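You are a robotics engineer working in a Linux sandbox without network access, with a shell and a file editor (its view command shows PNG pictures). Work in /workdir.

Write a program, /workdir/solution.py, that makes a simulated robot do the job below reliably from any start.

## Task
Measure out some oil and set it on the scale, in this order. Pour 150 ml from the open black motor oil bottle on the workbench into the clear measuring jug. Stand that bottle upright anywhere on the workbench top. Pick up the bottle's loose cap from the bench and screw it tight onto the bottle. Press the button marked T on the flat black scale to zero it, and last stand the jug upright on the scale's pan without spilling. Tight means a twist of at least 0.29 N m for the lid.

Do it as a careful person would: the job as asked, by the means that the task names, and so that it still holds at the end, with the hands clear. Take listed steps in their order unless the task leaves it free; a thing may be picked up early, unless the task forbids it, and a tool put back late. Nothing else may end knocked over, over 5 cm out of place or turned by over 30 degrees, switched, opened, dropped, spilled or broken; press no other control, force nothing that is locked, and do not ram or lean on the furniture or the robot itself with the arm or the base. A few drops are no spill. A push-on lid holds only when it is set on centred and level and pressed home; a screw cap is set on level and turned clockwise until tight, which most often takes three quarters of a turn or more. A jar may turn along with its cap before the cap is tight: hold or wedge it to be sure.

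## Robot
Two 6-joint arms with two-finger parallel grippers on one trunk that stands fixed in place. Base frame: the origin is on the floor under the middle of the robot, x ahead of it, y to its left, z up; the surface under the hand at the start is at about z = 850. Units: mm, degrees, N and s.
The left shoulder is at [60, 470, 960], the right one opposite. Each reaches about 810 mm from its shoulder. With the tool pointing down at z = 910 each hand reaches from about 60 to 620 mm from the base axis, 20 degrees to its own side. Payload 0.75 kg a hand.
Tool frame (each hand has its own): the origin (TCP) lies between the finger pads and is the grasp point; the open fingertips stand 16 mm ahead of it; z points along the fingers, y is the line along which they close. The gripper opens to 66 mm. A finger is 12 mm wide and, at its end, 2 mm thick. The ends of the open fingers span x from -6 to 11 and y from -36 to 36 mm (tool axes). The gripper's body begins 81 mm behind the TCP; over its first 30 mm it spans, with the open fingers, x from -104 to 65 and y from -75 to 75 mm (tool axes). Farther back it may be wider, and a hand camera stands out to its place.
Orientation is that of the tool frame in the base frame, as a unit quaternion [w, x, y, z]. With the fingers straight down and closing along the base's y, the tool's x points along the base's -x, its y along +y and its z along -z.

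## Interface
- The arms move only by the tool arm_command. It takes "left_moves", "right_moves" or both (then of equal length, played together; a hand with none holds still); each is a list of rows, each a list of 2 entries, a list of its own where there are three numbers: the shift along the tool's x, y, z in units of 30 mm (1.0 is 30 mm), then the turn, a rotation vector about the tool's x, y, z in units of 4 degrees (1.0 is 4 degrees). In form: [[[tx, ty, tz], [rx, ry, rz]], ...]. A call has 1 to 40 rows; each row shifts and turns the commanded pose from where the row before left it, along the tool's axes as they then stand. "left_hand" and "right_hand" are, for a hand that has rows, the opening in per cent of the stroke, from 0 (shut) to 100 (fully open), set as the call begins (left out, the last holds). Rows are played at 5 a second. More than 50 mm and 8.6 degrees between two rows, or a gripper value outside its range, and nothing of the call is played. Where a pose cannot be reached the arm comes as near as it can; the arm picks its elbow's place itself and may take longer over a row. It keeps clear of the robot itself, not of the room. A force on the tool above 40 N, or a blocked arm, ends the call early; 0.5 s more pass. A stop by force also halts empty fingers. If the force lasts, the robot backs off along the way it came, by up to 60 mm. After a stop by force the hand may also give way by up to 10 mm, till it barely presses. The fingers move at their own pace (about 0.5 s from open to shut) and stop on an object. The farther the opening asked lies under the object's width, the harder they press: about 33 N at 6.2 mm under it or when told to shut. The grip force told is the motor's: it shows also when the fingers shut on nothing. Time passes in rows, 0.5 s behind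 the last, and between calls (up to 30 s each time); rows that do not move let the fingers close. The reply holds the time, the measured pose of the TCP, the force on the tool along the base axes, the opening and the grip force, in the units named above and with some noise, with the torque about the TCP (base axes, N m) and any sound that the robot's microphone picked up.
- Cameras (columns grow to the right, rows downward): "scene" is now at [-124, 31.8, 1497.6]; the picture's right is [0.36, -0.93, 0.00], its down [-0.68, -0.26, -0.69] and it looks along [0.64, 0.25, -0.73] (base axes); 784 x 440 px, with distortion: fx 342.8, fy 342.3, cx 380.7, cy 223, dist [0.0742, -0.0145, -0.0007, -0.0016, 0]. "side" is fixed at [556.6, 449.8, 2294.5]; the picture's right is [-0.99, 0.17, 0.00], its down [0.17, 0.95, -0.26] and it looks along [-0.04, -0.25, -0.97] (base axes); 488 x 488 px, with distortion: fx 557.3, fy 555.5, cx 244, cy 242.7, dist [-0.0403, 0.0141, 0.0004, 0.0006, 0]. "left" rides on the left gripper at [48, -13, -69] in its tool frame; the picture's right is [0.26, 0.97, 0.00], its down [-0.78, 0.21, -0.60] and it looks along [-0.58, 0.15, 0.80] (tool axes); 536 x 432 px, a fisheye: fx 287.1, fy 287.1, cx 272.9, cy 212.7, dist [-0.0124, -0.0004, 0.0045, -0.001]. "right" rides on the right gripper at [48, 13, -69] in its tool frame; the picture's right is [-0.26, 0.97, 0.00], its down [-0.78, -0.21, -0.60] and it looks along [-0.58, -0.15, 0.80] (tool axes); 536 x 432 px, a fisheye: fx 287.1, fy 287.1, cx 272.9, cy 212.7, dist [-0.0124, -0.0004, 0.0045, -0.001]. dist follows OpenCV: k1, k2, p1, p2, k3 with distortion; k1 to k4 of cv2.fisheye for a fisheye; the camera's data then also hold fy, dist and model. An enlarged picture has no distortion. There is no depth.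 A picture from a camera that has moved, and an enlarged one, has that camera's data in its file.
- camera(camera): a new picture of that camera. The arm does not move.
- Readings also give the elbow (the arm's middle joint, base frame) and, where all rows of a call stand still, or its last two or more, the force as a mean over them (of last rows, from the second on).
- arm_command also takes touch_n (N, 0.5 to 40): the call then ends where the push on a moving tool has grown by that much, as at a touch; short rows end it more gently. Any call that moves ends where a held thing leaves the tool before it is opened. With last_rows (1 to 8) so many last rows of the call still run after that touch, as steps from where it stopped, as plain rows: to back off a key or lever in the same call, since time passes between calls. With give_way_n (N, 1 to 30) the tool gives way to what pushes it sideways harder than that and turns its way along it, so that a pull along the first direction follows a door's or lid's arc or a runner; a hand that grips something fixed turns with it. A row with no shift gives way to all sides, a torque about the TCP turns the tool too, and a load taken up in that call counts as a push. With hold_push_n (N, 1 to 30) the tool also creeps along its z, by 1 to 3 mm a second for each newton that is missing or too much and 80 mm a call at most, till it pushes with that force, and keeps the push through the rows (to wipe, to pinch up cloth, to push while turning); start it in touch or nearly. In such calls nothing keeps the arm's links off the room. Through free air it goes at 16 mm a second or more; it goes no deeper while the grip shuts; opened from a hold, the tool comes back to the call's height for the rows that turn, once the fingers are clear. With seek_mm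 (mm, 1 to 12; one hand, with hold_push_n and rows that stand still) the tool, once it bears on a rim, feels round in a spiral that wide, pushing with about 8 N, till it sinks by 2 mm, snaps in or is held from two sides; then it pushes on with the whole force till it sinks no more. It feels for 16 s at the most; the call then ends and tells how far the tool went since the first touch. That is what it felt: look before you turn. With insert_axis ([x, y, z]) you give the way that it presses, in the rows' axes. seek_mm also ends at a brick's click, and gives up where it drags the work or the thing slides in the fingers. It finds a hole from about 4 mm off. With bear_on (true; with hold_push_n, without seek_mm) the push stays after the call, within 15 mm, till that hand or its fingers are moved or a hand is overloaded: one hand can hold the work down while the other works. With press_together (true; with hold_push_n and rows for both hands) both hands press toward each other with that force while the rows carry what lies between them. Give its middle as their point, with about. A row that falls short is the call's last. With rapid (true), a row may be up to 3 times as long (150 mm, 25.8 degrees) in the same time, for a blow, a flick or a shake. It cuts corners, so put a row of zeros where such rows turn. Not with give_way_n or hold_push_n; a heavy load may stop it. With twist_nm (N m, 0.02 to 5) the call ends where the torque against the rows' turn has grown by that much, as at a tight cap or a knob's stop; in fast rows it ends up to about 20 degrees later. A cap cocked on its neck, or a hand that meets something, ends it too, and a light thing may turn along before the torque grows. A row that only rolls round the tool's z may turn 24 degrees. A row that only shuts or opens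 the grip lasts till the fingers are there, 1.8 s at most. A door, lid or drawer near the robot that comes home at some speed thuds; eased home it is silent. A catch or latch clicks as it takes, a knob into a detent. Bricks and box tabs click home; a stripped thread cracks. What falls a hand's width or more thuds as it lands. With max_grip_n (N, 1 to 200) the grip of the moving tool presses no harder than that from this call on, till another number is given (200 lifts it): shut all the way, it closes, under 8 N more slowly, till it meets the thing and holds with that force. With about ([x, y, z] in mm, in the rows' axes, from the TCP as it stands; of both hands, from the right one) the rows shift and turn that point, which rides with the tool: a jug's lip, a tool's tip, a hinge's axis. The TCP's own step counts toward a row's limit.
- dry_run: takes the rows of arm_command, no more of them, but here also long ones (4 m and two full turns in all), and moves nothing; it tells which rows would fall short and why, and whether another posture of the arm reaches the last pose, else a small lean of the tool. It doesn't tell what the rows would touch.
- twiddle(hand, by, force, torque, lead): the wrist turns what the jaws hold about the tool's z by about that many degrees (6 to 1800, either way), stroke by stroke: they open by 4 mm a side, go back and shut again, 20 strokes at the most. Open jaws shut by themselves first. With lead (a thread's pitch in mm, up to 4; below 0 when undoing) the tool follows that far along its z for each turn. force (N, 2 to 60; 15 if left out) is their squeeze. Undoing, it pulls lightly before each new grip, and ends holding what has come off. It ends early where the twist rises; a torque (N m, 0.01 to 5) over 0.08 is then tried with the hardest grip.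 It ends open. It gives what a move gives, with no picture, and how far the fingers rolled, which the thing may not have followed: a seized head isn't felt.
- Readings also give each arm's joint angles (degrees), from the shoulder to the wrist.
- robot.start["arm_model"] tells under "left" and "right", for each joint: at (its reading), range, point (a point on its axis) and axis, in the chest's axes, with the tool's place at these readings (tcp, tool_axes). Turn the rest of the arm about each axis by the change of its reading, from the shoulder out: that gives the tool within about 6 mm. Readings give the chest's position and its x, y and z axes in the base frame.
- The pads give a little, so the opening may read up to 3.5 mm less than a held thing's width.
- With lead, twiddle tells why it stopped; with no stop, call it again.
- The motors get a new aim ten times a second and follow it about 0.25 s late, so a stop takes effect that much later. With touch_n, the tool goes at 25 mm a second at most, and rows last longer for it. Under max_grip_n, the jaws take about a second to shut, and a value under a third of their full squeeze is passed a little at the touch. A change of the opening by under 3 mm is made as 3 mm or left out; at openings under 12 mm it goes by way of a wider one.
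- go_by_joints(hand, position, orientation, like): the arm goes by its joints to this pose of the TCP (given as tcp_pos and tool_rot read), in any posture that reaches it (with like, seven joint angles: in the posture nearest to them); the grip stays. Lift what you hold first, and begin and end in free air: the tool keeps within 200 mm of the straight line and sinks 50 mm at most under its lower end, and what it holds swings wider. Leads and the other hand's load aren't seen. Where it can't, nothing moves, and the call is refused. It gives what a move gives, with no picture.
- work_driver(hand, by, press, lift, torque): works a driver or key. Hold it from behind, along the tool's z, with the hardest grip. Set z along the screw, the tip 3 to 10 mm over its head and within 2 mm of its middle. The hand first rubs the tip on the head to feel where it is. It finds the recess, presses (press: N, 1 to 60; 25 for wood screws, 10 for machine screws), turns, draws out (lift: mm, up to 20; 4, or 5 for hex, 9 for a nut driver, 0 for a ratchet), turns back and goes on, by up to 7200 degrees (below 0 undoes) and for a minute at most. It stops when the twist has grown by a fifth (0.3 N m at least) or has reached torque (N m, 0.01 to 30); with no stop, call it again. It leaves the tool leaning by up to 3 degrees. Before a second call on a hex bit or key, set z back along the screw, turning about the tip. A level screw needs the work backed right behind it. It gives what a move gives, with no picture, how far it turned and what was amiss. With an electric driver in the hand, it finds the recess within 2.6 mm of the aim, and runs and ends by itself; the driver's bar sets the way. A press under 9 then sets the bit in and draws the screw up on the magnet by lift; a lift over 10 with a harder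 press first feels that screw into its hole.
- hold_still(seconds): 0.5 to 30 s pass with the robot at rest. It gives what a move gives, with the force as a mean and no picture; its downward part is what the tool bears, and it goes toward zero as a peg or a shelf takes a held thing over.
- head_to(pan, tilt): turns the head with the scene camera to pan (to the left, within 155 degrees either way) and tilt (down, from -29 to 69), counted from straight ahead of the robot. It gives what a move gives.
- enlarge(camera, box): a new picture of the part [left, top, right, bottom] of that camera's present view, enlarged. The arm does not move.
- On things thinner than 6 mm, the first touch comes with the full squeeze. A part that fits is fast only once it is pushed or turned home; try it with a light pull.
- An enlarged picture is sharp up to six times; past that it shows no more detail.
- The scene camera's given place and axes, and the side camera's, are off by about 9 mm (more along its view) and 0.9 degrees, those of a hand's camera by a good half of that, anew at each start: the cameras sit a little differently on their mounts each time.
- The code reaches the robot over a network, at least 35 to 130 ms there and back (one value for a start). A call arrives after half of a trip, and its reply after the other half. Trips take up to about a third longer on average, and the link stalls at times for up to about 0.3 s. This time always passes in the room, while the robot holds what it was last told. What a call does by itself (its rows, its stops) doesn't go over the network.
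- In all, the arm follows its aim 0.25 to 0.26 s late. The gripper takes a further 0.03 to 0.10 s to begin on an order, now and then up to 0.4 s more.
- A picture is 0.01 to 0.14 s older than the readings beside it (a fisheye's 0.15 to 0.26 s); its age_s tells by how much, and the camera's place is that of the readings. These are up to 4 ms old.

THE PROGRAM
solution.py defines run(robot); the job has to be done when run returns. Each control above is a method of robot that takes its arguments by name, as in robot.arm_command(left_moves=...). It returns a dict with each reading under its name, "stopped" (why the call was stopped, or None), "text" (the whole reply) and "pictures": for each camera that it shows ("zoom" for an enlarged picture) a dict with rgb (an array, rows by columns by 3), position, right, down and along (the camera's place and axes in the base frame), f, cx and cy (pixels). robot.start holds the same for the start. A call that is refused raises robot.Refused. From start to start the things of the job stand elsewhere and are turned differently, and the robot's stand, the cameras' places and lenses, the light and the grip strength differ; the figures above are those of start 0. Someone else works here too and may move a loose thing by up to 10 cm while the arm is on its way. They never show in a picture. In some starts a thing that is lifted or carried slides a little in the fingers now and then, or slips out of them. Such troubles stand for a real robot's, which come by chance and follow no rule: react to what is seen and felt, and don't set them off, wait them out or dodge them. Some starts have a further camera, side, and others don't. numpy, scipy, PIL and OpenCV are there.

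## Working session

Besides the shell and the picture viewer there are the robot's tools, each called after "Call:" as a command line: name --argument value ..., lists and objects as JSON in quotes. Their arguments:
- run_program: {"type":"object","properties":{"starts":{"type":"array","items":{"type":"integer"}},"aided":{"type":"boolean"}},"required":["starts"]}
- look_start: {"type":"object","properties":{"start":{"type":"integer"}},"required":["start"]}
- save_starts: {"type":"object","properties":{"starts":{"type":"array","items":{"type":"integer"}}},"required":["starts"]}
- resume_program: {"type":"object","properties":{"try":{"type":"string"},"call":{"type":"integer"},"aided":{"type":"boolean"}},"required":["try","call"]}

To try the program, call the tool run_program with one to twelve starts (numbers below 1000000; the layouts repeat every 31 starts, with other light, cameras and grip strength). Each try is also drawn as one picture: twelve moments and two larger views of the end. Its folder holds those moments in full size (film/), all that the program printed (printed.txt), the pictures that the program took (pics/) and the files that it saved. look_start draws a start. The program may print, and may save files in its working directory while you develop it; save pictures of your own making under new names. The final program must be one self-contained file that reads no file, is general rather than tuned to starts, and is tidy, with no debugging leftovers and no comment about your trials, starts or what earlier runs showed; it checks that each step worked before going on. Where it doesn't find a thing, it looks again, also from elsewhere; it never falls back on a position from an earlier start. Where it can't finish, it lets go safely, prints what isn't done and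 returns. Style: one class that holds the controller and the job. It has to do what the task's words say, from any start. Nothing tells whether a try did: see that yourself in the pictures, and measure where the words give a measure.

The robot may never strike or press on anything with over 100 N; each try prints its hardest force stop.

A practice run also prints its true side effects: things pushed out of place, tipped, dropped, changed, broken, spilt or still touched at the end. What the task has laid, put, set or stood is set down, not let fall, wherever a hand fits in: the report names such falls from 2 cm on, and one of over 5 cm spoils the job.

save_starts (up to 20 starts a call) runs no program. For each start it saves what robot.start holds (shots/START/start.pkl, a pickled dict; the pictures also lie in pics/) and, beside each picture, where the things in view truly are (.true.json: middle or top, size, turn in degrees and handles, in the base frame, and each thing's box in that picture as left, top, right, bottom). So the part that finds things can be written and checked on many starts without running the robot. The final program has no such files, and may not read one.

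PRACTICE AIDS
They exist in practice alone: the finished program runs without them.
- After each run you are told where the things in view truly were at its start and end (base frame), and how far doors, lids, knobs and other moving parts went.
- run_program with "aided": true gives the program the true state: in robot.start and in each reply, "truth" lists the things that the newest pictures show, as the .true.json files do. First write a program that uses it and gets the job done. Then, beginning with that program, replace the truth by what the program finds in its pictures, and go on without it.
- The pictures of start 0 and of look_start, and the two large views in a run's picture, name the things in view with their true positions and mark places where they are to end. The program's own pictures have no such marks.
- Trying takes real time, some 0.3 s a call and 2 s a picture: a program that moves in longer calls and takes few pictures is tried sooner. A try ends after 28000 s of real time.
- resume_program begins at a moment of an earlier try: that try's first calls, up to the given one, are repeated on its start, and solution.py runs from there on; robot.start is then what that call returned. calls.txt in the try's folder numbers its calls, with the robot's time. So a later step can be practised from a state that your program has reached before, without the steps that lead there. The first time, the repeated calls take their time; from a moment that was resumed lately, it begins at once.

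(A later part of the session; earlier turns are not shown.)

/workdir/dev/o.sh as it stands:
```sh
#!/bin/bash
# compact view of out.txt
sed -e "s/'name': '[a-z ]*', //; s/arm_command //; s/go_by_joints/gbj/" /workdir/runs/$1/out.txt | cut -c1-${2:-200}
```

Call:
resume_program --try "013_start3" --call 66 --aided true

```text
start 3: the program ran to its end; ended at 211 s after 101 calls; force stops 0; side effects: oil/cap is still touched; picture: runs/019_start3/film.png
truly, at the start (base frame, mm): motor oil bottle middle [447.0, 528.0, 961.0], turned -9.0 degrees; measuring jug middle [385.0, 191.0, 922.0], turned -153.0 degrees; parts scale tare button middle [264.0, -95.0, 869.0], slid to -0.0 (shut 0.0, open 2.0); parts scale pan top [368.0, -40.0, 868.0], turned -90.0 degrees; lid middle [300.0, 320.0, 861.0], turned -90.0 degrees; spare purple pack release button middle [553.0, -652.0, 892.0], slid to -0.0 (shut 0.0, open 3.0); battery terminal clamp middle [582.0, -408.0, 859.0], turned -98.0 degrees; terminal clamp bolt middle [581.0, -388.0, 861.0], turned to -0.0 degrees (shut 0.0, open 720.0); red box flap middle [577.0, -390.0, 851.0], turned -90.0 degrees; round cream release button middle [624.0, -386.0, 900.0], slid to -0.0 (shut 0.0, open 4.0); plastic tag middle [531.0, -269.0, 851.0], turned -90.0 degrees; small washer middle [524.0, 160.0, 853.0], turned -90.0 degrees
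truly, at the end (base frame, mm): motor oil bottle middle [426.0, 320.0, 961.0], turned -94.0 degrees; measuring jug middle [385.0, 191.0, 922.0], turned -153.0 degrees; workbench top top [730.0, -170.0, 850.0], turned -90.0 degrees; parts scale tare button middle [264.0, -95.0, 869.0], slid to -0.0 (shut 0.0, open 2.0); parts scale pan top [368.0, -40.0, 868.0], turned -90.0 degrees; lid middle [426.0, 319.0, 1066.0], turned 43.0 degrees; purple battery pack release button middle [623.0, 216.0, 895.0], slid to -0.0 (shut 0.0, open 3.0); small washer middle [524.0, 160.0, 853.0], turned -90.0 degrees; black card end middle [565.0, 168.0, 853.0], turned to 0.0 degrees (shut 0.0, open 150.0); cover bolt middle [609.0, 125.0, 884.0], turned -90.0 degrees; purple battery pack middle [669.0, 206.0, 878.0], turned -102.0 degrees; flattened wiper sleeve middle [630.0, 166.0, 853.0], turned -90.0 degrees; cover bolt middle [520.0, 36.0, 884.0], turned -90.0 degrees; spare cover bolt middle [530.0, 590.0, 863.0], turned -90.0 degrees; grey voltage converter middle [746.0, 271.0, 881.0], turned -82.0 degrees; black card end middle [697.0, 165.0, 853.0], turned to 0.0 degrees (shut 0.0, open 150.0)
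truly, parts that move: parts scale tare button slides from 0 (shut) to 2 (open) mm: -0 at the start, -0 to -0 on the way, -0 at the end; spare purple pack release button slides from 0 (shut) to 3 (open) mm: -0 at the start, -0 to -0 on the way, -0 at the end; terminal clamp bolt turns from 0 (shut) to 720 (open) degrees: -0 at the start, -0 to -0 on the way, -0 at the end; round cream release button slides from 0 (shut) to 4 (open) mm: -0 at the start, -0 to -0 on the way, -0 at the end; vice jaw slides from 0 (shut) to 80 (open) mm: 0 at the start, 0 to 0 on the way, 0 at the end; vice screw bar turns from 0 (shut) to 200 (open) degrees: 0 at the start, 0 to 0 on the way, 0 at the end; purple battery pack release button slides from 0 (shut) to 3 (open) mm: -0 at the start, -0 to -0 on the way, -0 at the end; black card end turns from 0 (shut) to 150 (open) degrees: 0 at the start, 0 to 0 on the way, 0 at the end
```

```bash
cd /workdir; dev/o.sh 019_start3 190 | grep -v " l n=1  p=" | sed -e 's/ q=\[[^]]*\]//' | tail -75
```

```text
#24 t=128.2 l n=2  p=[ 455.3  527.  1106.5] F=[19.7, 4.0, 9.4] M=[-0.18, 0.43, -0.08] o=66.0 g=0.2
#29 t=132.8 l n=2  p=[ 447.   528.5 1098.3] F=[20.5, 2.4, 9.2] M=[0.07, 0.49, 0.08] o=66.0 g=0.1
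#30 t=133.9 l n=2 {'touch_n': 14.0} p=[ 448.5  529.5 1087.9] F=[18.9, 3.8, 9.1] M=[-0.17, 0.42, 0.01] o=66.0 g=0.0
#31 t=135.0 l n=2 {'touch_n': 14.0} p=[ 448.7  529.4 1076.2] F=[18.4, 2.8, 8.6] M=[0.05, 0.47, 0.04] o=66.0 g=0.0
#32 t=136.0 l n=2 {'touch_n': 14.0} p=[ 447.6  528.5 1066.8] F=[17.1, 2.6, 7.6] M=[-0.03, 0.45, 0.02] o=66.0 g=0.1
#33 t=138.1 l n=6 {'left_hand': 0.0} p=[ 447.5  528.4 1066.7] F=[7.4, 1.3, -0.1] M=[0.04, 0.02, -0.04] o=32.7 g=29.2
#34 t=139.4 l n=3  p=[ 445.   527.9 1084.7] F=[-8.2, -0.5, -14.2] M=[0.07, -0.44, 0.0] o=32.7 g=29.2
#36 t=143.8 l n=17  p=[ 425.9  319.  1093.4] F=[-16.3, 8.0, -15.5] M=[-0.2, -0.39, -0.07] o=32.7 g=28.6
#39 t=146.6 l n=4  p=[ 431.7  319.2 1077.8] F=[1.7, -1.8, 3.5] M=[0.29, 0.36, 0.08] o=32.7 g=28.7
#40 t=148.4 l n=6 {'touch_n': 8.0} p=[ 431.7  320.3 1066.6] F=[-11.8, 4.8, -11.2] M=[-0.11, -0.59, 0.03] o=32.7 g=28.5
#40   TEXT ["stopped in row 6 (left hand): the force on the tool changed by as much as was asked; the commanded pose now lies on the row's line, as far along as the tool got"] stopped in row
#42 t=151.2 l n=4 {'left_hand': 100.0} p=[ 431.5  320.3 1066.6] F=[-0.5, 1.1, -0.2] M=[-0.05, 0.1, 0.04] o=65.5 g=0.1
#43 t=152.9 l n=5  p=[ 429.6  322.2 1118.6] F=[-16.3, 6.3, -11.9] M=[-0.04, -0.44, 0.09] o=65.5 g=0.0
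#44 t=153.9 l n=2  p=[ 432.9  321.3 1145.8] F=[-16.5, 6.0, -14.2] M=[-0.08, -0.41, 0.08] o=65.5 g=0.0
TRUTH {'centre': [429.0, 319.0, 961.0], 'yaw': -33.0, 'tilt': 0, 'foot_top_z': [850.0, 1073.0]}
#46 t=156.0 l n=1 {'left_hand': 93.93939393939394} p=[ 432.9  321.  1146.7] F=[-16.1, 6.2, -14.2] M=[-0.06, -0.44, 0.06] o=61.6 g=0.2
#47 t=157.9 gbj l n=0  p=[ 306.4  317.9 1137.7] F=[11.9, -5.6, 10.7] M=[0.24, 0.37, 0.01] o=61.6 g=0.0
#48 t=160.4 l n=9  p=[301.8 316.4 933.4] F=[1.3, -0.9, 6.7] M=[0.29, 0.28, -0.06] o=61.6 g=0.0
#52 t=163.7 l n=2  p=[302.  322.8 905.3] F=[1.1, -1.7, 6.7] M=[0.25, 0.33, -0.03] o=61.6 g=0.0
#55 t=166.6 l n=2 {'touch_n': 14.0} p=[301.6 320.2 894. ] F=[2.0, -0.3, 7.8] M=[0.19, 0.4, -0.02] o=61.6 g=0.0
#56 t=167.7 l n=2 {'touch_n': 14.0} p=[301.3 319.5 880.7] F=[2.9, -0.5, 7.2] M=[0.22, 0.39, -0.01] o=61.6 g=0.1
#57 t=168.9 l n=2 {'touch_n': 14.0} p=[300.7 320.9 867.9] F=[2.2, -0.9, 7.5] M=[0.13, 0.37, 0.06] o=61.6 g=0.1
#58 t=170.9 l n=6 {'left_hand': 0.0} p=[300.4 320.9 867. ] F=[0.3, -0.7, 7.4] M=[0.19, 0.36, 0.04] o=38.4 g=29.0
#59 t=172.6 l n=5  p=[297.2 323.5 905.3] F=[-0.3, -0.2, -10.5] M=[-0.18, -0.38, 0.0] o=38.4 g=29.1
#60 t=175.5 l n=10  p=[ 295.5  322.5 1152.5] F=[-10.5, 4.6, -11.9] M=[-0.15, -0.39, 0.08] o=38.4 g=28.9
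INHAND [-0.2 -0.7 17. ] [ 0.1  0.2 48.1]
#61 t=177.3 gbj l n=0  p=[ 429.4  317.7 1139.9] F=[-15.2, 5.8, -11.6] M=[-0.03, -0.24, -0.01] o=38.4 g=29.5
CAPFIT [-1.1  0.6 16.7] 0.658219333535585 0.6793804942642734
TRUTH {'centre': [427.0, 319.0, 1119.0], 'yaw': 0.0, 'tilt': 1, 'foot_top_z': [1108.0, 1130.0]}
[ 430.4  319.  1107.4]
[429.9 318.3 850. ]
[430.6 319.  850. ] 146.98890269126932
SNAP over at call 69
#70 t=184.9 l n=4  p=[ 431.3  319.4 1102.9] F=[19.4, -8.3, 10.8] M=[0.29, 0.34, 0.08] o=38.4 g=29.2
CAPZ 235 [  0.6   1.  234.9]
CAPZ 229 [  0.3   1.  229.5]
CAPZ 226 [  0.9   1.  227. ]
#74 t=188.6 l n=2  p=[ 430.2  319.2 1089.9] F=[16.7, -7.0, 8.9] M=[0.26, 0.36, -0.05] o=38.4 g=28.7
CAPZ 223 [ -0.    0.8 222.9]
CAPZ 220 [  1.    0.4 221.7]
#76 t=190.5 l n=2  p=[ 430.2  318.6 1083.2] F=[16.6, -6.6, 8.4] M=[0.2, 0.35, -0.01] o=38.4 g=29.0
CAPZ 217 [ -0.1   0.2 216.2]
CAPZ 214 [  0.    0.2 214.9]
CAPZ 211 [  0.4   0.6 211. ]
CAPZ 208 [  0.4   0.2 207.2]
CAPZ 205 [  0.4   0.5 207.2]
#81 t=194.9 l n=2  p=[ 430.   319.2 1074.2] F=[16.2, -6.3, 15.6] M=[0.02, 0.72, -0.06] o=38.4 g=29.3
CAPZ 202 [ -0.    0.6 207.3]
TRUTH {'centre': [428.0, 319.0, 1069.0], 'yaw': 0.0, 'tilt': 1, 'foot_top_z': [1058.0, 1080.0]}
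TRUTH {'centre': [428.0, 319.0, 962.0], 'yaw': -33.0, 'tilt': 1, 'foot_top_z': [850.0, 1074.0]}
SNAP seated at call 85
#86 t=198.5 l n=5 {'hold_push_n': 10, 'twist_nm': 0.5} p=[ 428.4  319.1 1073.8] F=[14.0, -5.7, 20.2] M=[-0.04, 0.92, 0.06] o=38.4 g=29.4
TRUTH {'centre': [426.0, 319.0, 1069.0], 'yaw': -39.0, 'tilt': 1, 'foot_top_z': [1057.0, 1080.0]}
TRUTH {'centre': [428.0, 319.0, 962.0], 'yaw': -33.0, 'tilt': 1, 'foot_top_z': [850.0, 1074.0]}
#88 t=200.3 l n=5 {'hold_push_n': 10, 'twist_nm': 0.5} p=[ 428.6  319.4 1072.7] F=[4.1, -2.3, 11.7] M=[-0.11, 0.3, 0.06] o=38.4 g=28.7
TRUTH {'centre': [427.0, 319.0, 1068.0], 'yaw': -79.0, 'tilt': 1, 'foot_top_z': [1057.0, 1079.0]}
TRUTH {'centre': [428.0, 319.0, 962.0], 'yaw': -33.0, 'tilt': 1, 'foot_top_z': [850.0, 1074.0]}
#90 t=202.1 l n=5 {'hold_push_n': 10, 'twist_nm': 0.5} p=[ 428.9  319.2 1072.2] F=[4.2, -3.4, 11.9] M=[0.05, 0.11, 0.09] o=38.4 g=29.1
TRUTH {'centre': [427.0, 319.0, 1067.0], 'yaw': -119.0, 'tilt': 1, 'foot_top_z': [1056.0, 1079.0]}
TRUTH {'centre': [428.0, 319.0, 962.0], 'yaw': -34.0, 'tilt': 1, 'foot_top_z': [850.0, 1074.0]}
#92 t=203.9 l n=5 {'hold_push_n': 10, 'twist_nm': 0.5} p=[ 429.4  318.3 1071.3] F=[10.4, -4.1, 17.6] M=[-0.32, 0.23, 0.08] o=38.4 g=29.2
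TRUTH {'centre': [428.0, 318.0, 1067.0], 'yaw': -159.0, 'tilt': 1, 'foot_top_z': [1056.0, 1078.0]}
TRUTH {'centre': [428.0, 319.0, 962.0], 'yaw': -34.0, 'tilt': 1, 'foot_top_z': [850.0, 1074.0]}
#94 t=205.8 l n=5 {'hold_push_n': 10, 'twist_nm': 0.5} p=[ 428.8  318.1 1070.4] F=[12.8, -6.4, 24.4] M=[-0.05, 0.73, 0.05] o=38.4 g=28.8
TRUTH {'centre': [427.0, 317.0, 1067.0], 'yaw': 161.0, 'tilt': 1, 'foot_top_z': [1055.0, 1078.0]}
TRUTH {'centre': [428.0, 318.0, 962.0], 'yaw': -34.0, 'tilt': 1, 'foot_top_z': [850.0, 1074.0]}
#96 t=207.6 l n=5 {'hold_push_n': 10, 'twist_nm': 0.5} p=[ 429.3  319.4 1069.1] F=[12.6, -6.2, 26.5] M=[0.11, 0.9, 0.13] o=38.6 g=29.0
TRUTH {'centre': [427.0, 318.0, 1066.0], 'yaw': 121.0, 'tilt': 1, 'foot_top_z': [1055.0, 1077.0]}
TRUTH {'centre': [428.0, 319.0, 962.0], 'yaw': -34.0, 'tilt': 1, 'foot_top_z': [850.0, 1074.0]}
#98 t=209.4 l n=5 {'hold_push_n': 10, 'twist_nm': 0.5} p=[ 428.1  320.9 1068.8] F=[7.6, -4.3, 28.3] M=[0.26, 0.69, 0.43] o=38.6 g=29.5
TRUTH {'centre': [426.0, 320.0, 1066.0], 'yaw': 82.0, 'tilt': 0, 'foot_top_z': [1055.0, 1077.0]}
TRUTH {'centre': [426.0, 320.0, 961.0], 'yaw': -56.0, 'tilt': 0, 'foot_top_z': [850.0, 1073.0]}
#100 t=211.2 l n=5 {'hold_push_n': 10, 'twist_nm': 0.5} p=[ 428.  320. 1068.] F=[4.8, -2.8, 21.0] M=[-0.01, 0.45, 0.35] o=38.4 g=29.1
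TRUTH {'centre': [426.0, 319.0, 1066.0], 'yaw': 43.0, 'tilt': 0, 'foot_top_z': [1055.0, 1077.0]}
TRUTH {'centre': [426.0, 320.0, 961.0], 'yaw': -94.0, 'tilt': 0, 'foot_top_z': [850.0, 1073.0]}
```

```bash
cd /workdir; ls; ls src dev runs; wc -l src/*; cat src/10_head.py src/20_geom.py
```

```text
__pycache__
dev
pics
runs
shots
solution.py
src
start0
view
dev:
a1.py
a2.py
a3.py
a4.py
a5.py
a6.py
base.py
e1.py
e10.py
e11.py
e12.py
e2.py
e3.py
e4.py
e5.py
e6.py
e7.py
e8.py
e9.py
harness.py
lib.py
mk.sh
mont.py
o.sh
p1.py
p2.py
p3.py
p4.py
p5.py
p6.py
p7.py
p8.py
p9.py
reg.py
sb.py
shape.py
sj.py
summ.py
t_kin.py
t_search.py
v1.py
v10.py
v11.py
v12.py
v13.py
v14.py
v2.py
v3.py
v4.py
v5.py
v6.py
v7.py
v8.py
v9.py

runs:
003_start1
004_start17
005_start0
006_start2
006_start31
006_start5
007_start17
008_start1
008_start19
008_start4
009_start1
010_start4
011_start4
012_start4
013_start14
013_start17
013_start20
013_start22
013_start23
013_start25
013_start3
013_start7
014_start3
015_start3
016_start3
017_start3
018_start3
019_start3

src:
10_head.py
20_geom.py
30_fit.py
40_things.py
45_oil.py
50_control.py
55_world.py
57_plan.py
60_handling.py
   19 src/10_head.py
  360 src/20_geom.py
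  161 src/30_fit.py
  150 src/40_things.py
   33 src/45_oil.py
  223 src/50_control.py
   70 src/55_world.py
  166 src/57_plan.py
  162 src/60_handling.py
 1344 total
"""Pour 150 ml of oil into the jug, cap the bottle, zero the scale and stand the jug on it.

Units are mm, degrees, N and s, in the robot's base frame. The program first calibrates the head
camera, the hand cameras and the arms' joints against each other on the bench's paint. After that
it finds each thing by fitting its outline in enlarged pictures, and looks again before it grips.
"""
import functools
import itertools

import cv2
import numpy as np
from scipy.optimize import least_squares
from scipy.spatial.transform import Rotation

HANDS = ("left", "right")
JOINTS = [0, 1, 3, 4, 5, 6]
UP = np.array([0.0, 0.0, 1.0])
STILL = [[0.0, 0.0, 0.0], [0.0, 0.0, 0.0]]
BENCH_Z = 850.0


# ---------------------------------------------------------------- geometry

def unit(v):
    v = np.asarray(v, float)
    return v / (np.linalg.norm(v, axis=-1, keepdims=True) + 1e-12)


def wrap(angle):
    return (angle + 180.0) % 360.0 - 180.0


def bearing(v):
    return float(np.degrees(np.arctan2(v[1], v[0])))


def level(heading):
    """The level unit vector with this heading."""
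    a = np.radians(heading)
    return np.stack([np.cos(a), np.sin(a), np.zeros_like(a)], -1)


def at_height(point, z):
    return np.array([point[0], point[1], z], float)


def turn(vector):
    """The rotation matrix of a rotation vector in degrees."""
    return cv2.Rodrigues(np.radians(np.asarray(vector, float)))[0]


def turn_vector(matrix):
    return np.degrees(Rotation.from_matrix(matrix).as_rotvec())


def tool_axes(heading, lean=0.0, roll=0.0):
    """Tool axes: fingers down, leaned toward the heading (90 is level), then rolled."""
    return turn([0, 0, heading]) @ turn([0, 180 - lean, 0]) @ turn([0, 0, roll])


def placed(pose, points):
    """Base-frame points of points that are given in a pose's own axes."""
    return pose[0] + points @ pose[1].T


def local(pose, points):
    return (points - pose[0]) @ pose[1]


def compose(pose, inner):
    return placed(pose, inner[0]), pose[1] @ inner[1]


def relative(pose, other):
    return local(pose, other[0]), pose[1].T @ other[1]


def nudged(pose, change):
    """The pose after a shift and a turn along its own axes."""
    return compose(pose, (change[:3], turn(change[3:])))


def raised(pose, height):
    return pose[0] + UP * height, pose[1]


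def inverse(pose):
    return -pose[0] @ pose[1], pose[1].T


def heading_of(pose):
    return bearing(pose[1][:, 0])


def tilt_of(pose):
    return float(np.degrees(np.arccos(np.clip(pose[1][2, 2], -1, 1))))


def standing(place, yaw=0.0, z=BENCH_Z):
    return at_height(place, z), turn([0, 0, yaw])


def blend(a, b, share):
    """The pose that lies this share of the way from pose a to pose b."""
    return a[0] + (b[0] - a[0]) * share, a[1] @ turn(turn_vector(a[1].T @ b[1]) * share)


def gap(a, b):
    """Distance and angle between two poses."""
    return np.linalg.norm(b[0] - a[0]), np.linalg.norm(turn_vector(a[1].T @ b[1]))


# ---------------------------------------------------------------- cameras

def camera_of(picture):
    u, _, v = np.linalg.svd(np.array([picture[k] for k in ("right", "down", "along")], float).T)
    return {"p": np.array(picture["position"], float), "R": u @ v, "rgb": picture["rgb"],
            "f": np.array([picture["f"], picture.get("fy", picture["f"])], float),
            "c": np.array([picture["cx"], picture["cy"]], float),
            "fisheye": picture.get("model") == "fisheye", "dist": picture.get("dist")}


def shifted(cam, change):
    """The camera after a shift and a turn along the base axes."""
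    return dict(cam, p=cam["p"] + change[:3], R=turn(change[3:6]) @ cam["R"])


def to_pixels(cam, d):
    k = cam["dist"]
    if cam["fisheye"]:
        r = np.hypot(d[..., 0], d[..., 1]) + 1e-12
        t = np.arctan2(r, d[..., 2])
        m = d[..., :2] * (t * np.polyval([k[3], k[2], k[1], k[0], 1], t * t) / r)[..., None]
    else:
        m = d[..., :2] / np.maximum(d[..., 2:], 1e-3)
        if k is not None:
            x, y = m[..., 0], m[..., 1]
            r2 = np.minimum(x * x + y * y, 3.5)
            g = np.polyval([k[4], k[1], k[0], 1], r2)
            m = np.stack([x * g + 2 * k[2] * x * y + k[3] * (r2 + 2 * x * x),
                          y * g + k[2] * (r2 + 2 * y * y) + 2 * k[3] * x * y], -1)
    return m * cam["f"] + cam["c"]


def project(cam, points):
    return to_pixels(cam, (np.asarray(points, float) - cam["p"]) @ cam["R"])


def rays(cam, pixels):
    """The lines of sight of pixels, as unit vectors in the base frame."""
    pixels = np.asarray(pixels, float)
    m = (pixels - cam["c"]) / cam["f"]
    if cam["fisheye"]:
        k = cam["dist"]
        r = t = np.linalg.norm(m, axis=-1, keepdims=True) + 1e-12
        for _ in range(6):
            t = r / np.polyval([k[3], k[2], k[1], k[0], 1], t * t)
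        d = np.concatenate([m * np.sin(t) / r, np.cos(t)], -1)
    else:
        d = np.concatenate([m, np.ones_like(m[..., :1])], -1)
        for _ in range(0 if cam["dist"] is None else 12):
            d[..., :2] += 0.85 * (pixels - to_pixels(cam, d)) / cam["f"]
    return unit(d) @ cam["R"].T


def meet_level(origin, directions, z):
    return origin + directions * ((z - origin[2]) / directions[..., 2])[..., None]


def on_level(cam, pixels, z):
    return meet_level(cam["p"], rays(cam, pixels), z)


def in_view(cam, pixels, margin=2):
    rows, columns = cam["rgb"].shape[:2]
    u, v = pixels[..., 0], pixels[..., 1]
    return (u > margin) & (u < columns - 1 - margin) & (v > margin) & (v < rows - 1 - margin)


def blur(image, sigma):
    return cv2.GaussianBlur(np.asarray(image, np.float32), (0, 0), sigma)


def disc(size):
    return cv2.getStructuringElement(cv2.MORPH_ELLIPSE, (size, size))


def level_grid(x_range, y_range, z, step=1.0):
    """Points of a level plane, laid out as seen from above with x up and y to the left."""
    xs = np.arange(x_range[1], x_range[0], -step)
    ys = np.arange(y_range[1], y_range[0], -step)
    return np.stack([*np.meshgrid(xs, ys, indexing="ij"), np.full((len(xs), len(ys)), z)], -1)


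def grid_points(grid, cells):
    """The points of a level grid at (column, row) cells."""
    cells = np.asarray(cells, float)
    return (grid[0, 0] + cells[..., :1] * (grid[0, 1] - grid[0, 0])
            + cells[..., 1:] * (grid[1, 0] - grid[0, 0]))


def drape(cams, grid):
    """What the cameras show at a grid of points, and where any of them shows something."""
    image = np.zeros(grid.shape, np.float32)
    seen = np.zeros(grid.shape[:2], bool)
    for cam in cams:
        uv = project(cam, grid).astype(np.float32)
        inside = in_view(cam, uv) & ((grid - cam["p"]) @ cam["R"][:, 2] > 0)
        part = cv2.remap(cam["rgb"].astype(np.float32), uv[..., 0], uv[..., 1], cv2.INTER_LINEAR)
        both = inside & seen
        if both.sum() > 500:
            part *= image[both].mean(0) / part[both].mean(0)
        image[inside & ~seen] = part[inside & ~seen]
        seen |= inside
    return image, seen


# ---------------------------------------------------------------- arm kinematics

def arm_of(start, hand):
    """Link lengths, joint senses and ranges of one arm, from the robot's own model."""
    model = start["arm_model"][hand]
    points = np.array(model["point"], float) + start["chest position"]
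    shoulder, elbow, wrist = points[1], points[3], points[5]
    sense = float(np.sign(model["axis"][0][2]))
    upper = elbow - shoulder
    ahead = level(sense * model["at"][0])
    return {"shoulder": shoulder, "upper": np.linalg.norm(upper),
            "fore": np.linalg.norm(wrist - elbow),
            "tool": np.linalg.norm(np.array(model["tcp"]) + start["chest position"] - wrist),
            "crank": np.degrees(np.arctan2(upper @ ahead, upper[2])) - model["at"][1],
            "sense": np.array([sense, 1, 1, sense, 1, sense]),
            "range": np.array(model["range"], float)[JOINTS]}


def arm_chain(arm, joints):
    """Elbow, wrist, TCP and tool axes at these joint angles."""
    q = joints * arm["sense"]
    base = turn([0, 0, q[0]])
    elbow = arm["shoulder"] + (base @ turn([0, q[1] + arm["crank"], 0]))[:, 2] * arm["upper"]
    fore = base @ turn([0, q[1] + q[2] - 90, 0])
    wrist = elbow + fore[:, 0] * arm["fore"]
    axes = fore @ turn([q[3], 0, 0]) @ turn([0, q[4], 0]) @ turn([q[5], 0, 0]) @ turn([0, 90, 0])
    return elbow, wrist, wrist + axes[:, 2] * arm["tool"], axes


def arm_joints(arm, pose, like=None):
    """The joint angles for a pose, with the wrist posture nearest to like; None if too far."""
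    reach = pose[0] - pose[1][:, 2] * arm["tool"] - arm["shoulder"]
    span, a, b = np.linalg.norm(reach), arm["upper"], arm["fore"]
    if not 60 < span < a + b - 1:
        return None
    rise = np.degrees(np.arctan2(reach[2], np.hypot(reach[0], reach[1])))
    upper = rise + np.degrees(np.arccos((a * a + span * span - b * b) / (2 * a * span)))
    fore = rise - np.degrees(np.arccos((b * b + span * span - a * a) / (2 * b * span)))
    shoulder = 90 - upper - arm["crank"]
    m = (turn([0, 0, bearing(reach)]) @ turn([0, -fore, 0])).T @ pose[1] @ turn([0, -90, 0])
    twist, bend, roll = np.degrees([np.arctan2(m[1, 0], -m[2, 0]),
                                    np.arccos(np.clip(m[0, 0], -1, 1)),
                                    np.arctan2(m[0, 1], m[0, 2])])
    first = [bearing(reach), shoulder, 90 - fore - shoulder]
    options = [np.array(first + wrist) * arm["sense"]
               for wrist in ([twist, bend, roll], [wrap(twist + 180), -bend, wrap(roll + 180)])]
    return min(options, key=lambda q: abs(q[3] - (0 if like is None else like[3])))


def joint_room(arm, joints):
    """How many degrees the joint that is nearest to its end still has."""
    if joints is None:
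        return -90.0
    return float(min((joints - arm["range"][:, 0]).min(), (arm["range"][:, 1] - joints).min()))


def arm_foot(arm, errors):
    """The true pose of the arm's foot, as a shift and a turn of the base frame."""
    rotation = turn([errors[9], errors[10], 0])
    return arm["shoulder"] + errors[6:9] - rotation @ arm["shoulder"], rotation


def corrected(arm, joints, errors, pose):
    """Where a pose that rides on the tool truly is, given where it is read."""
    read = arm_chain(arm, joints)[2:]
    true = compose(arm_foot(arm, errors), arm_chain(arm, joints + errors[:6])[2:])
    return compose(true, relative(read, pose))


def hand_camera(arm, joints, errors, cam):
    """A hand camera with the errors of the arm and of its mount taken out."""
    axes = arm_chain(arm, joints)[3]
    mounted = cam["p"] + axes @ errors[11:14], turn(axes @ errors[14:17]) @ cam["R"]
    p, rotation = corrected(arm, joints, errors, mounted)
    return dict(cam, p=p, R=rotation)


# ---------------------------------------------------------------- matching the bench's paint

def blueness(image):
    return np.log(image[..., 2] + 8.0) - np.log(image[..., 0] + 8.0)


def paint_pattern(image, seen):
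    """The chips and scratches of the blue paint, evened out, and where the paint is."""
    blue = blueness(blur(image, 1.0))
    typical = np.percentile(blue[seen], 85) if seen.any() else 1.0
    paint = ((blue > max(0.3 * typical, 0.08)) & seen).astype(np.uint8)
    paint = cv2.morphologyEx(paint, cv2.MORPH_OPEN, disc(5))
    paint = cv2.morphologyEx(paint, cv2.MORPH_CLOSE, disc(21)) & seen.astype(np.uint8)
    paint = cv2.erode(paint, disc(7)).astype(np.float32)
    red = np.log(image[..., 0] + 8.0) * paint
    detail = paint * (blur(red, 1.5) / (blur(paint, 1.5) + 1e-3)
                      - blur(red, 6) / (blur(paint, 6) + 1e-3))
    spread = np.sqrt(blur(detail ** 2, 15) / (blur(paint, 15) + 1e-3)) + 0.004
    return np.clip(detail / spread, -2, 3.5), paint


def peak_offset(before, at, after):
    return 0.5 * (before - after) / (before - 2 * at + after - 1e-9)


def match_patches(chart, pattern, paint, search, half=24):
    """Rows of (column, row) in the pattern and (column, row) of the same patch in the chart."""
    found = []
    padded = cv2.copyMakeBorder(chart, search, search, search, search, cv2.BORDER_CONSTANT)
    size = 2 * half + 1
    energy = np.sqrt(np.maximum(cv2.boxFilter(padded ** 2, -1, (size, size)), 0.5)) * size
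    for r in range(half, chart.shape[0] - half, half):
        for c in range(half, chart.shape[1] - half, half):
            window = np.s_[r - half:r + half + 1, c - half:c + half + 1]
            if paint[window].mean() < 0.7:
                continue
            area = padded[r - half:r + half + 1 + 2 * search, c - half:c + half + 1 + 2 * search]
            score = cv2.matchTemplate(area, pattern[window], cv2.TM_CCORR)
            score /= np.linalg.norm(pattern[window]) + 1e-6
            score /= energy[r:r + 2 * search + 1, c:c + 2 * search + 1]
            i, j = np.unravel_index(score.argmax(), score.shape)
            if score[i, j] > 0.35 and 0 < min(i, j) and max(i, j) < 2 * search:
                found.append([c, r, c + j - search + peak_offset(*score[i, j - 1:j + 2]),
                              r + i - search + peak_offset(*score[i - 1:i + 2, j])])
    return np.array(found).reshape(-1, 4)


def bench_misfit(cam, sights, targets):
    return (meet_level(cam["p"], sights @ cam["R"].T, BENCH_Z) - targets)[:, :2].ravel()


def register(cam, grid, chart):
    """Match a hand picture to the chart: sights in the camera's axes and their bench points."""
    change = np.zeros(6)
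    for search, slack in ((60, 12.0), (12, 2.0), (5, 0.7)):
        moved = shifted(cam, change)
        pairs = match_patches(chart, *paint_pattern(*drape([moved], grid)), search)
        if len(pairs) < 10:
            return None
        moves = pairs[:, 2:] - pairs[:, :2]
        apart = np.linalg.norm(pairs[:, None, :2] - pairs[None, :, :2], axis=-1)
        agree = np.linalg.norm(moves[:, None] - moves[None], axis=-1) < 3 + 0.1 * apart
        pairs = pairs[agree[(agree & (apart < 150)).sum(1).argmax()]]
        sights = unit(grid_points(grid, pairs[:, :2]) - moved["p"]) @ moved["R"]
        targets = grid_points(grid, pairs[:, 2:])
        for scale in (slack, slack / 3):
            fit = least_squares(lambda x: np.r_[bench_misfit(shifted(cam, x), sights, targets),
                                                x / [25, 25, 25, 8, 8, 8]],
                                change, loss="cauchy", f_scale=max(scale, 0.7), max_nfev=25)
            change = fit.x
    good = np.linalg.norm(fit.fun[:-6].reshape(-1, 2), axis=1) < 1.5
    if good.sum() < 15 or good.mean() < 0.6:
        return None
    keep = np.flatnonzero(good)
    keep = keep[np.linspace(0, len(keep) - 1, min(len(keep), 60)).astype(int)]
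    return sights[keep], targets[keep]


def match_weights(cam, sights, targets):
    """Weights of one picture's matches, which share a little play in the arm's pose."""
    play = np.diag([0.25, 0.25, 0.25, 0.04, 0.04, 0.04])
    base = bench_misfit(cam, sights, targets)
    shared = np.array([bench_misfit(shifted(cam, x), sights, targets) - base for x in play]).T
    values, vectors = np.linalg.eigh(shared @ shared.T + 0.4 ** 2 * np.eye(len(base)))
    return (vectors / np.sqrt(values)).T
```

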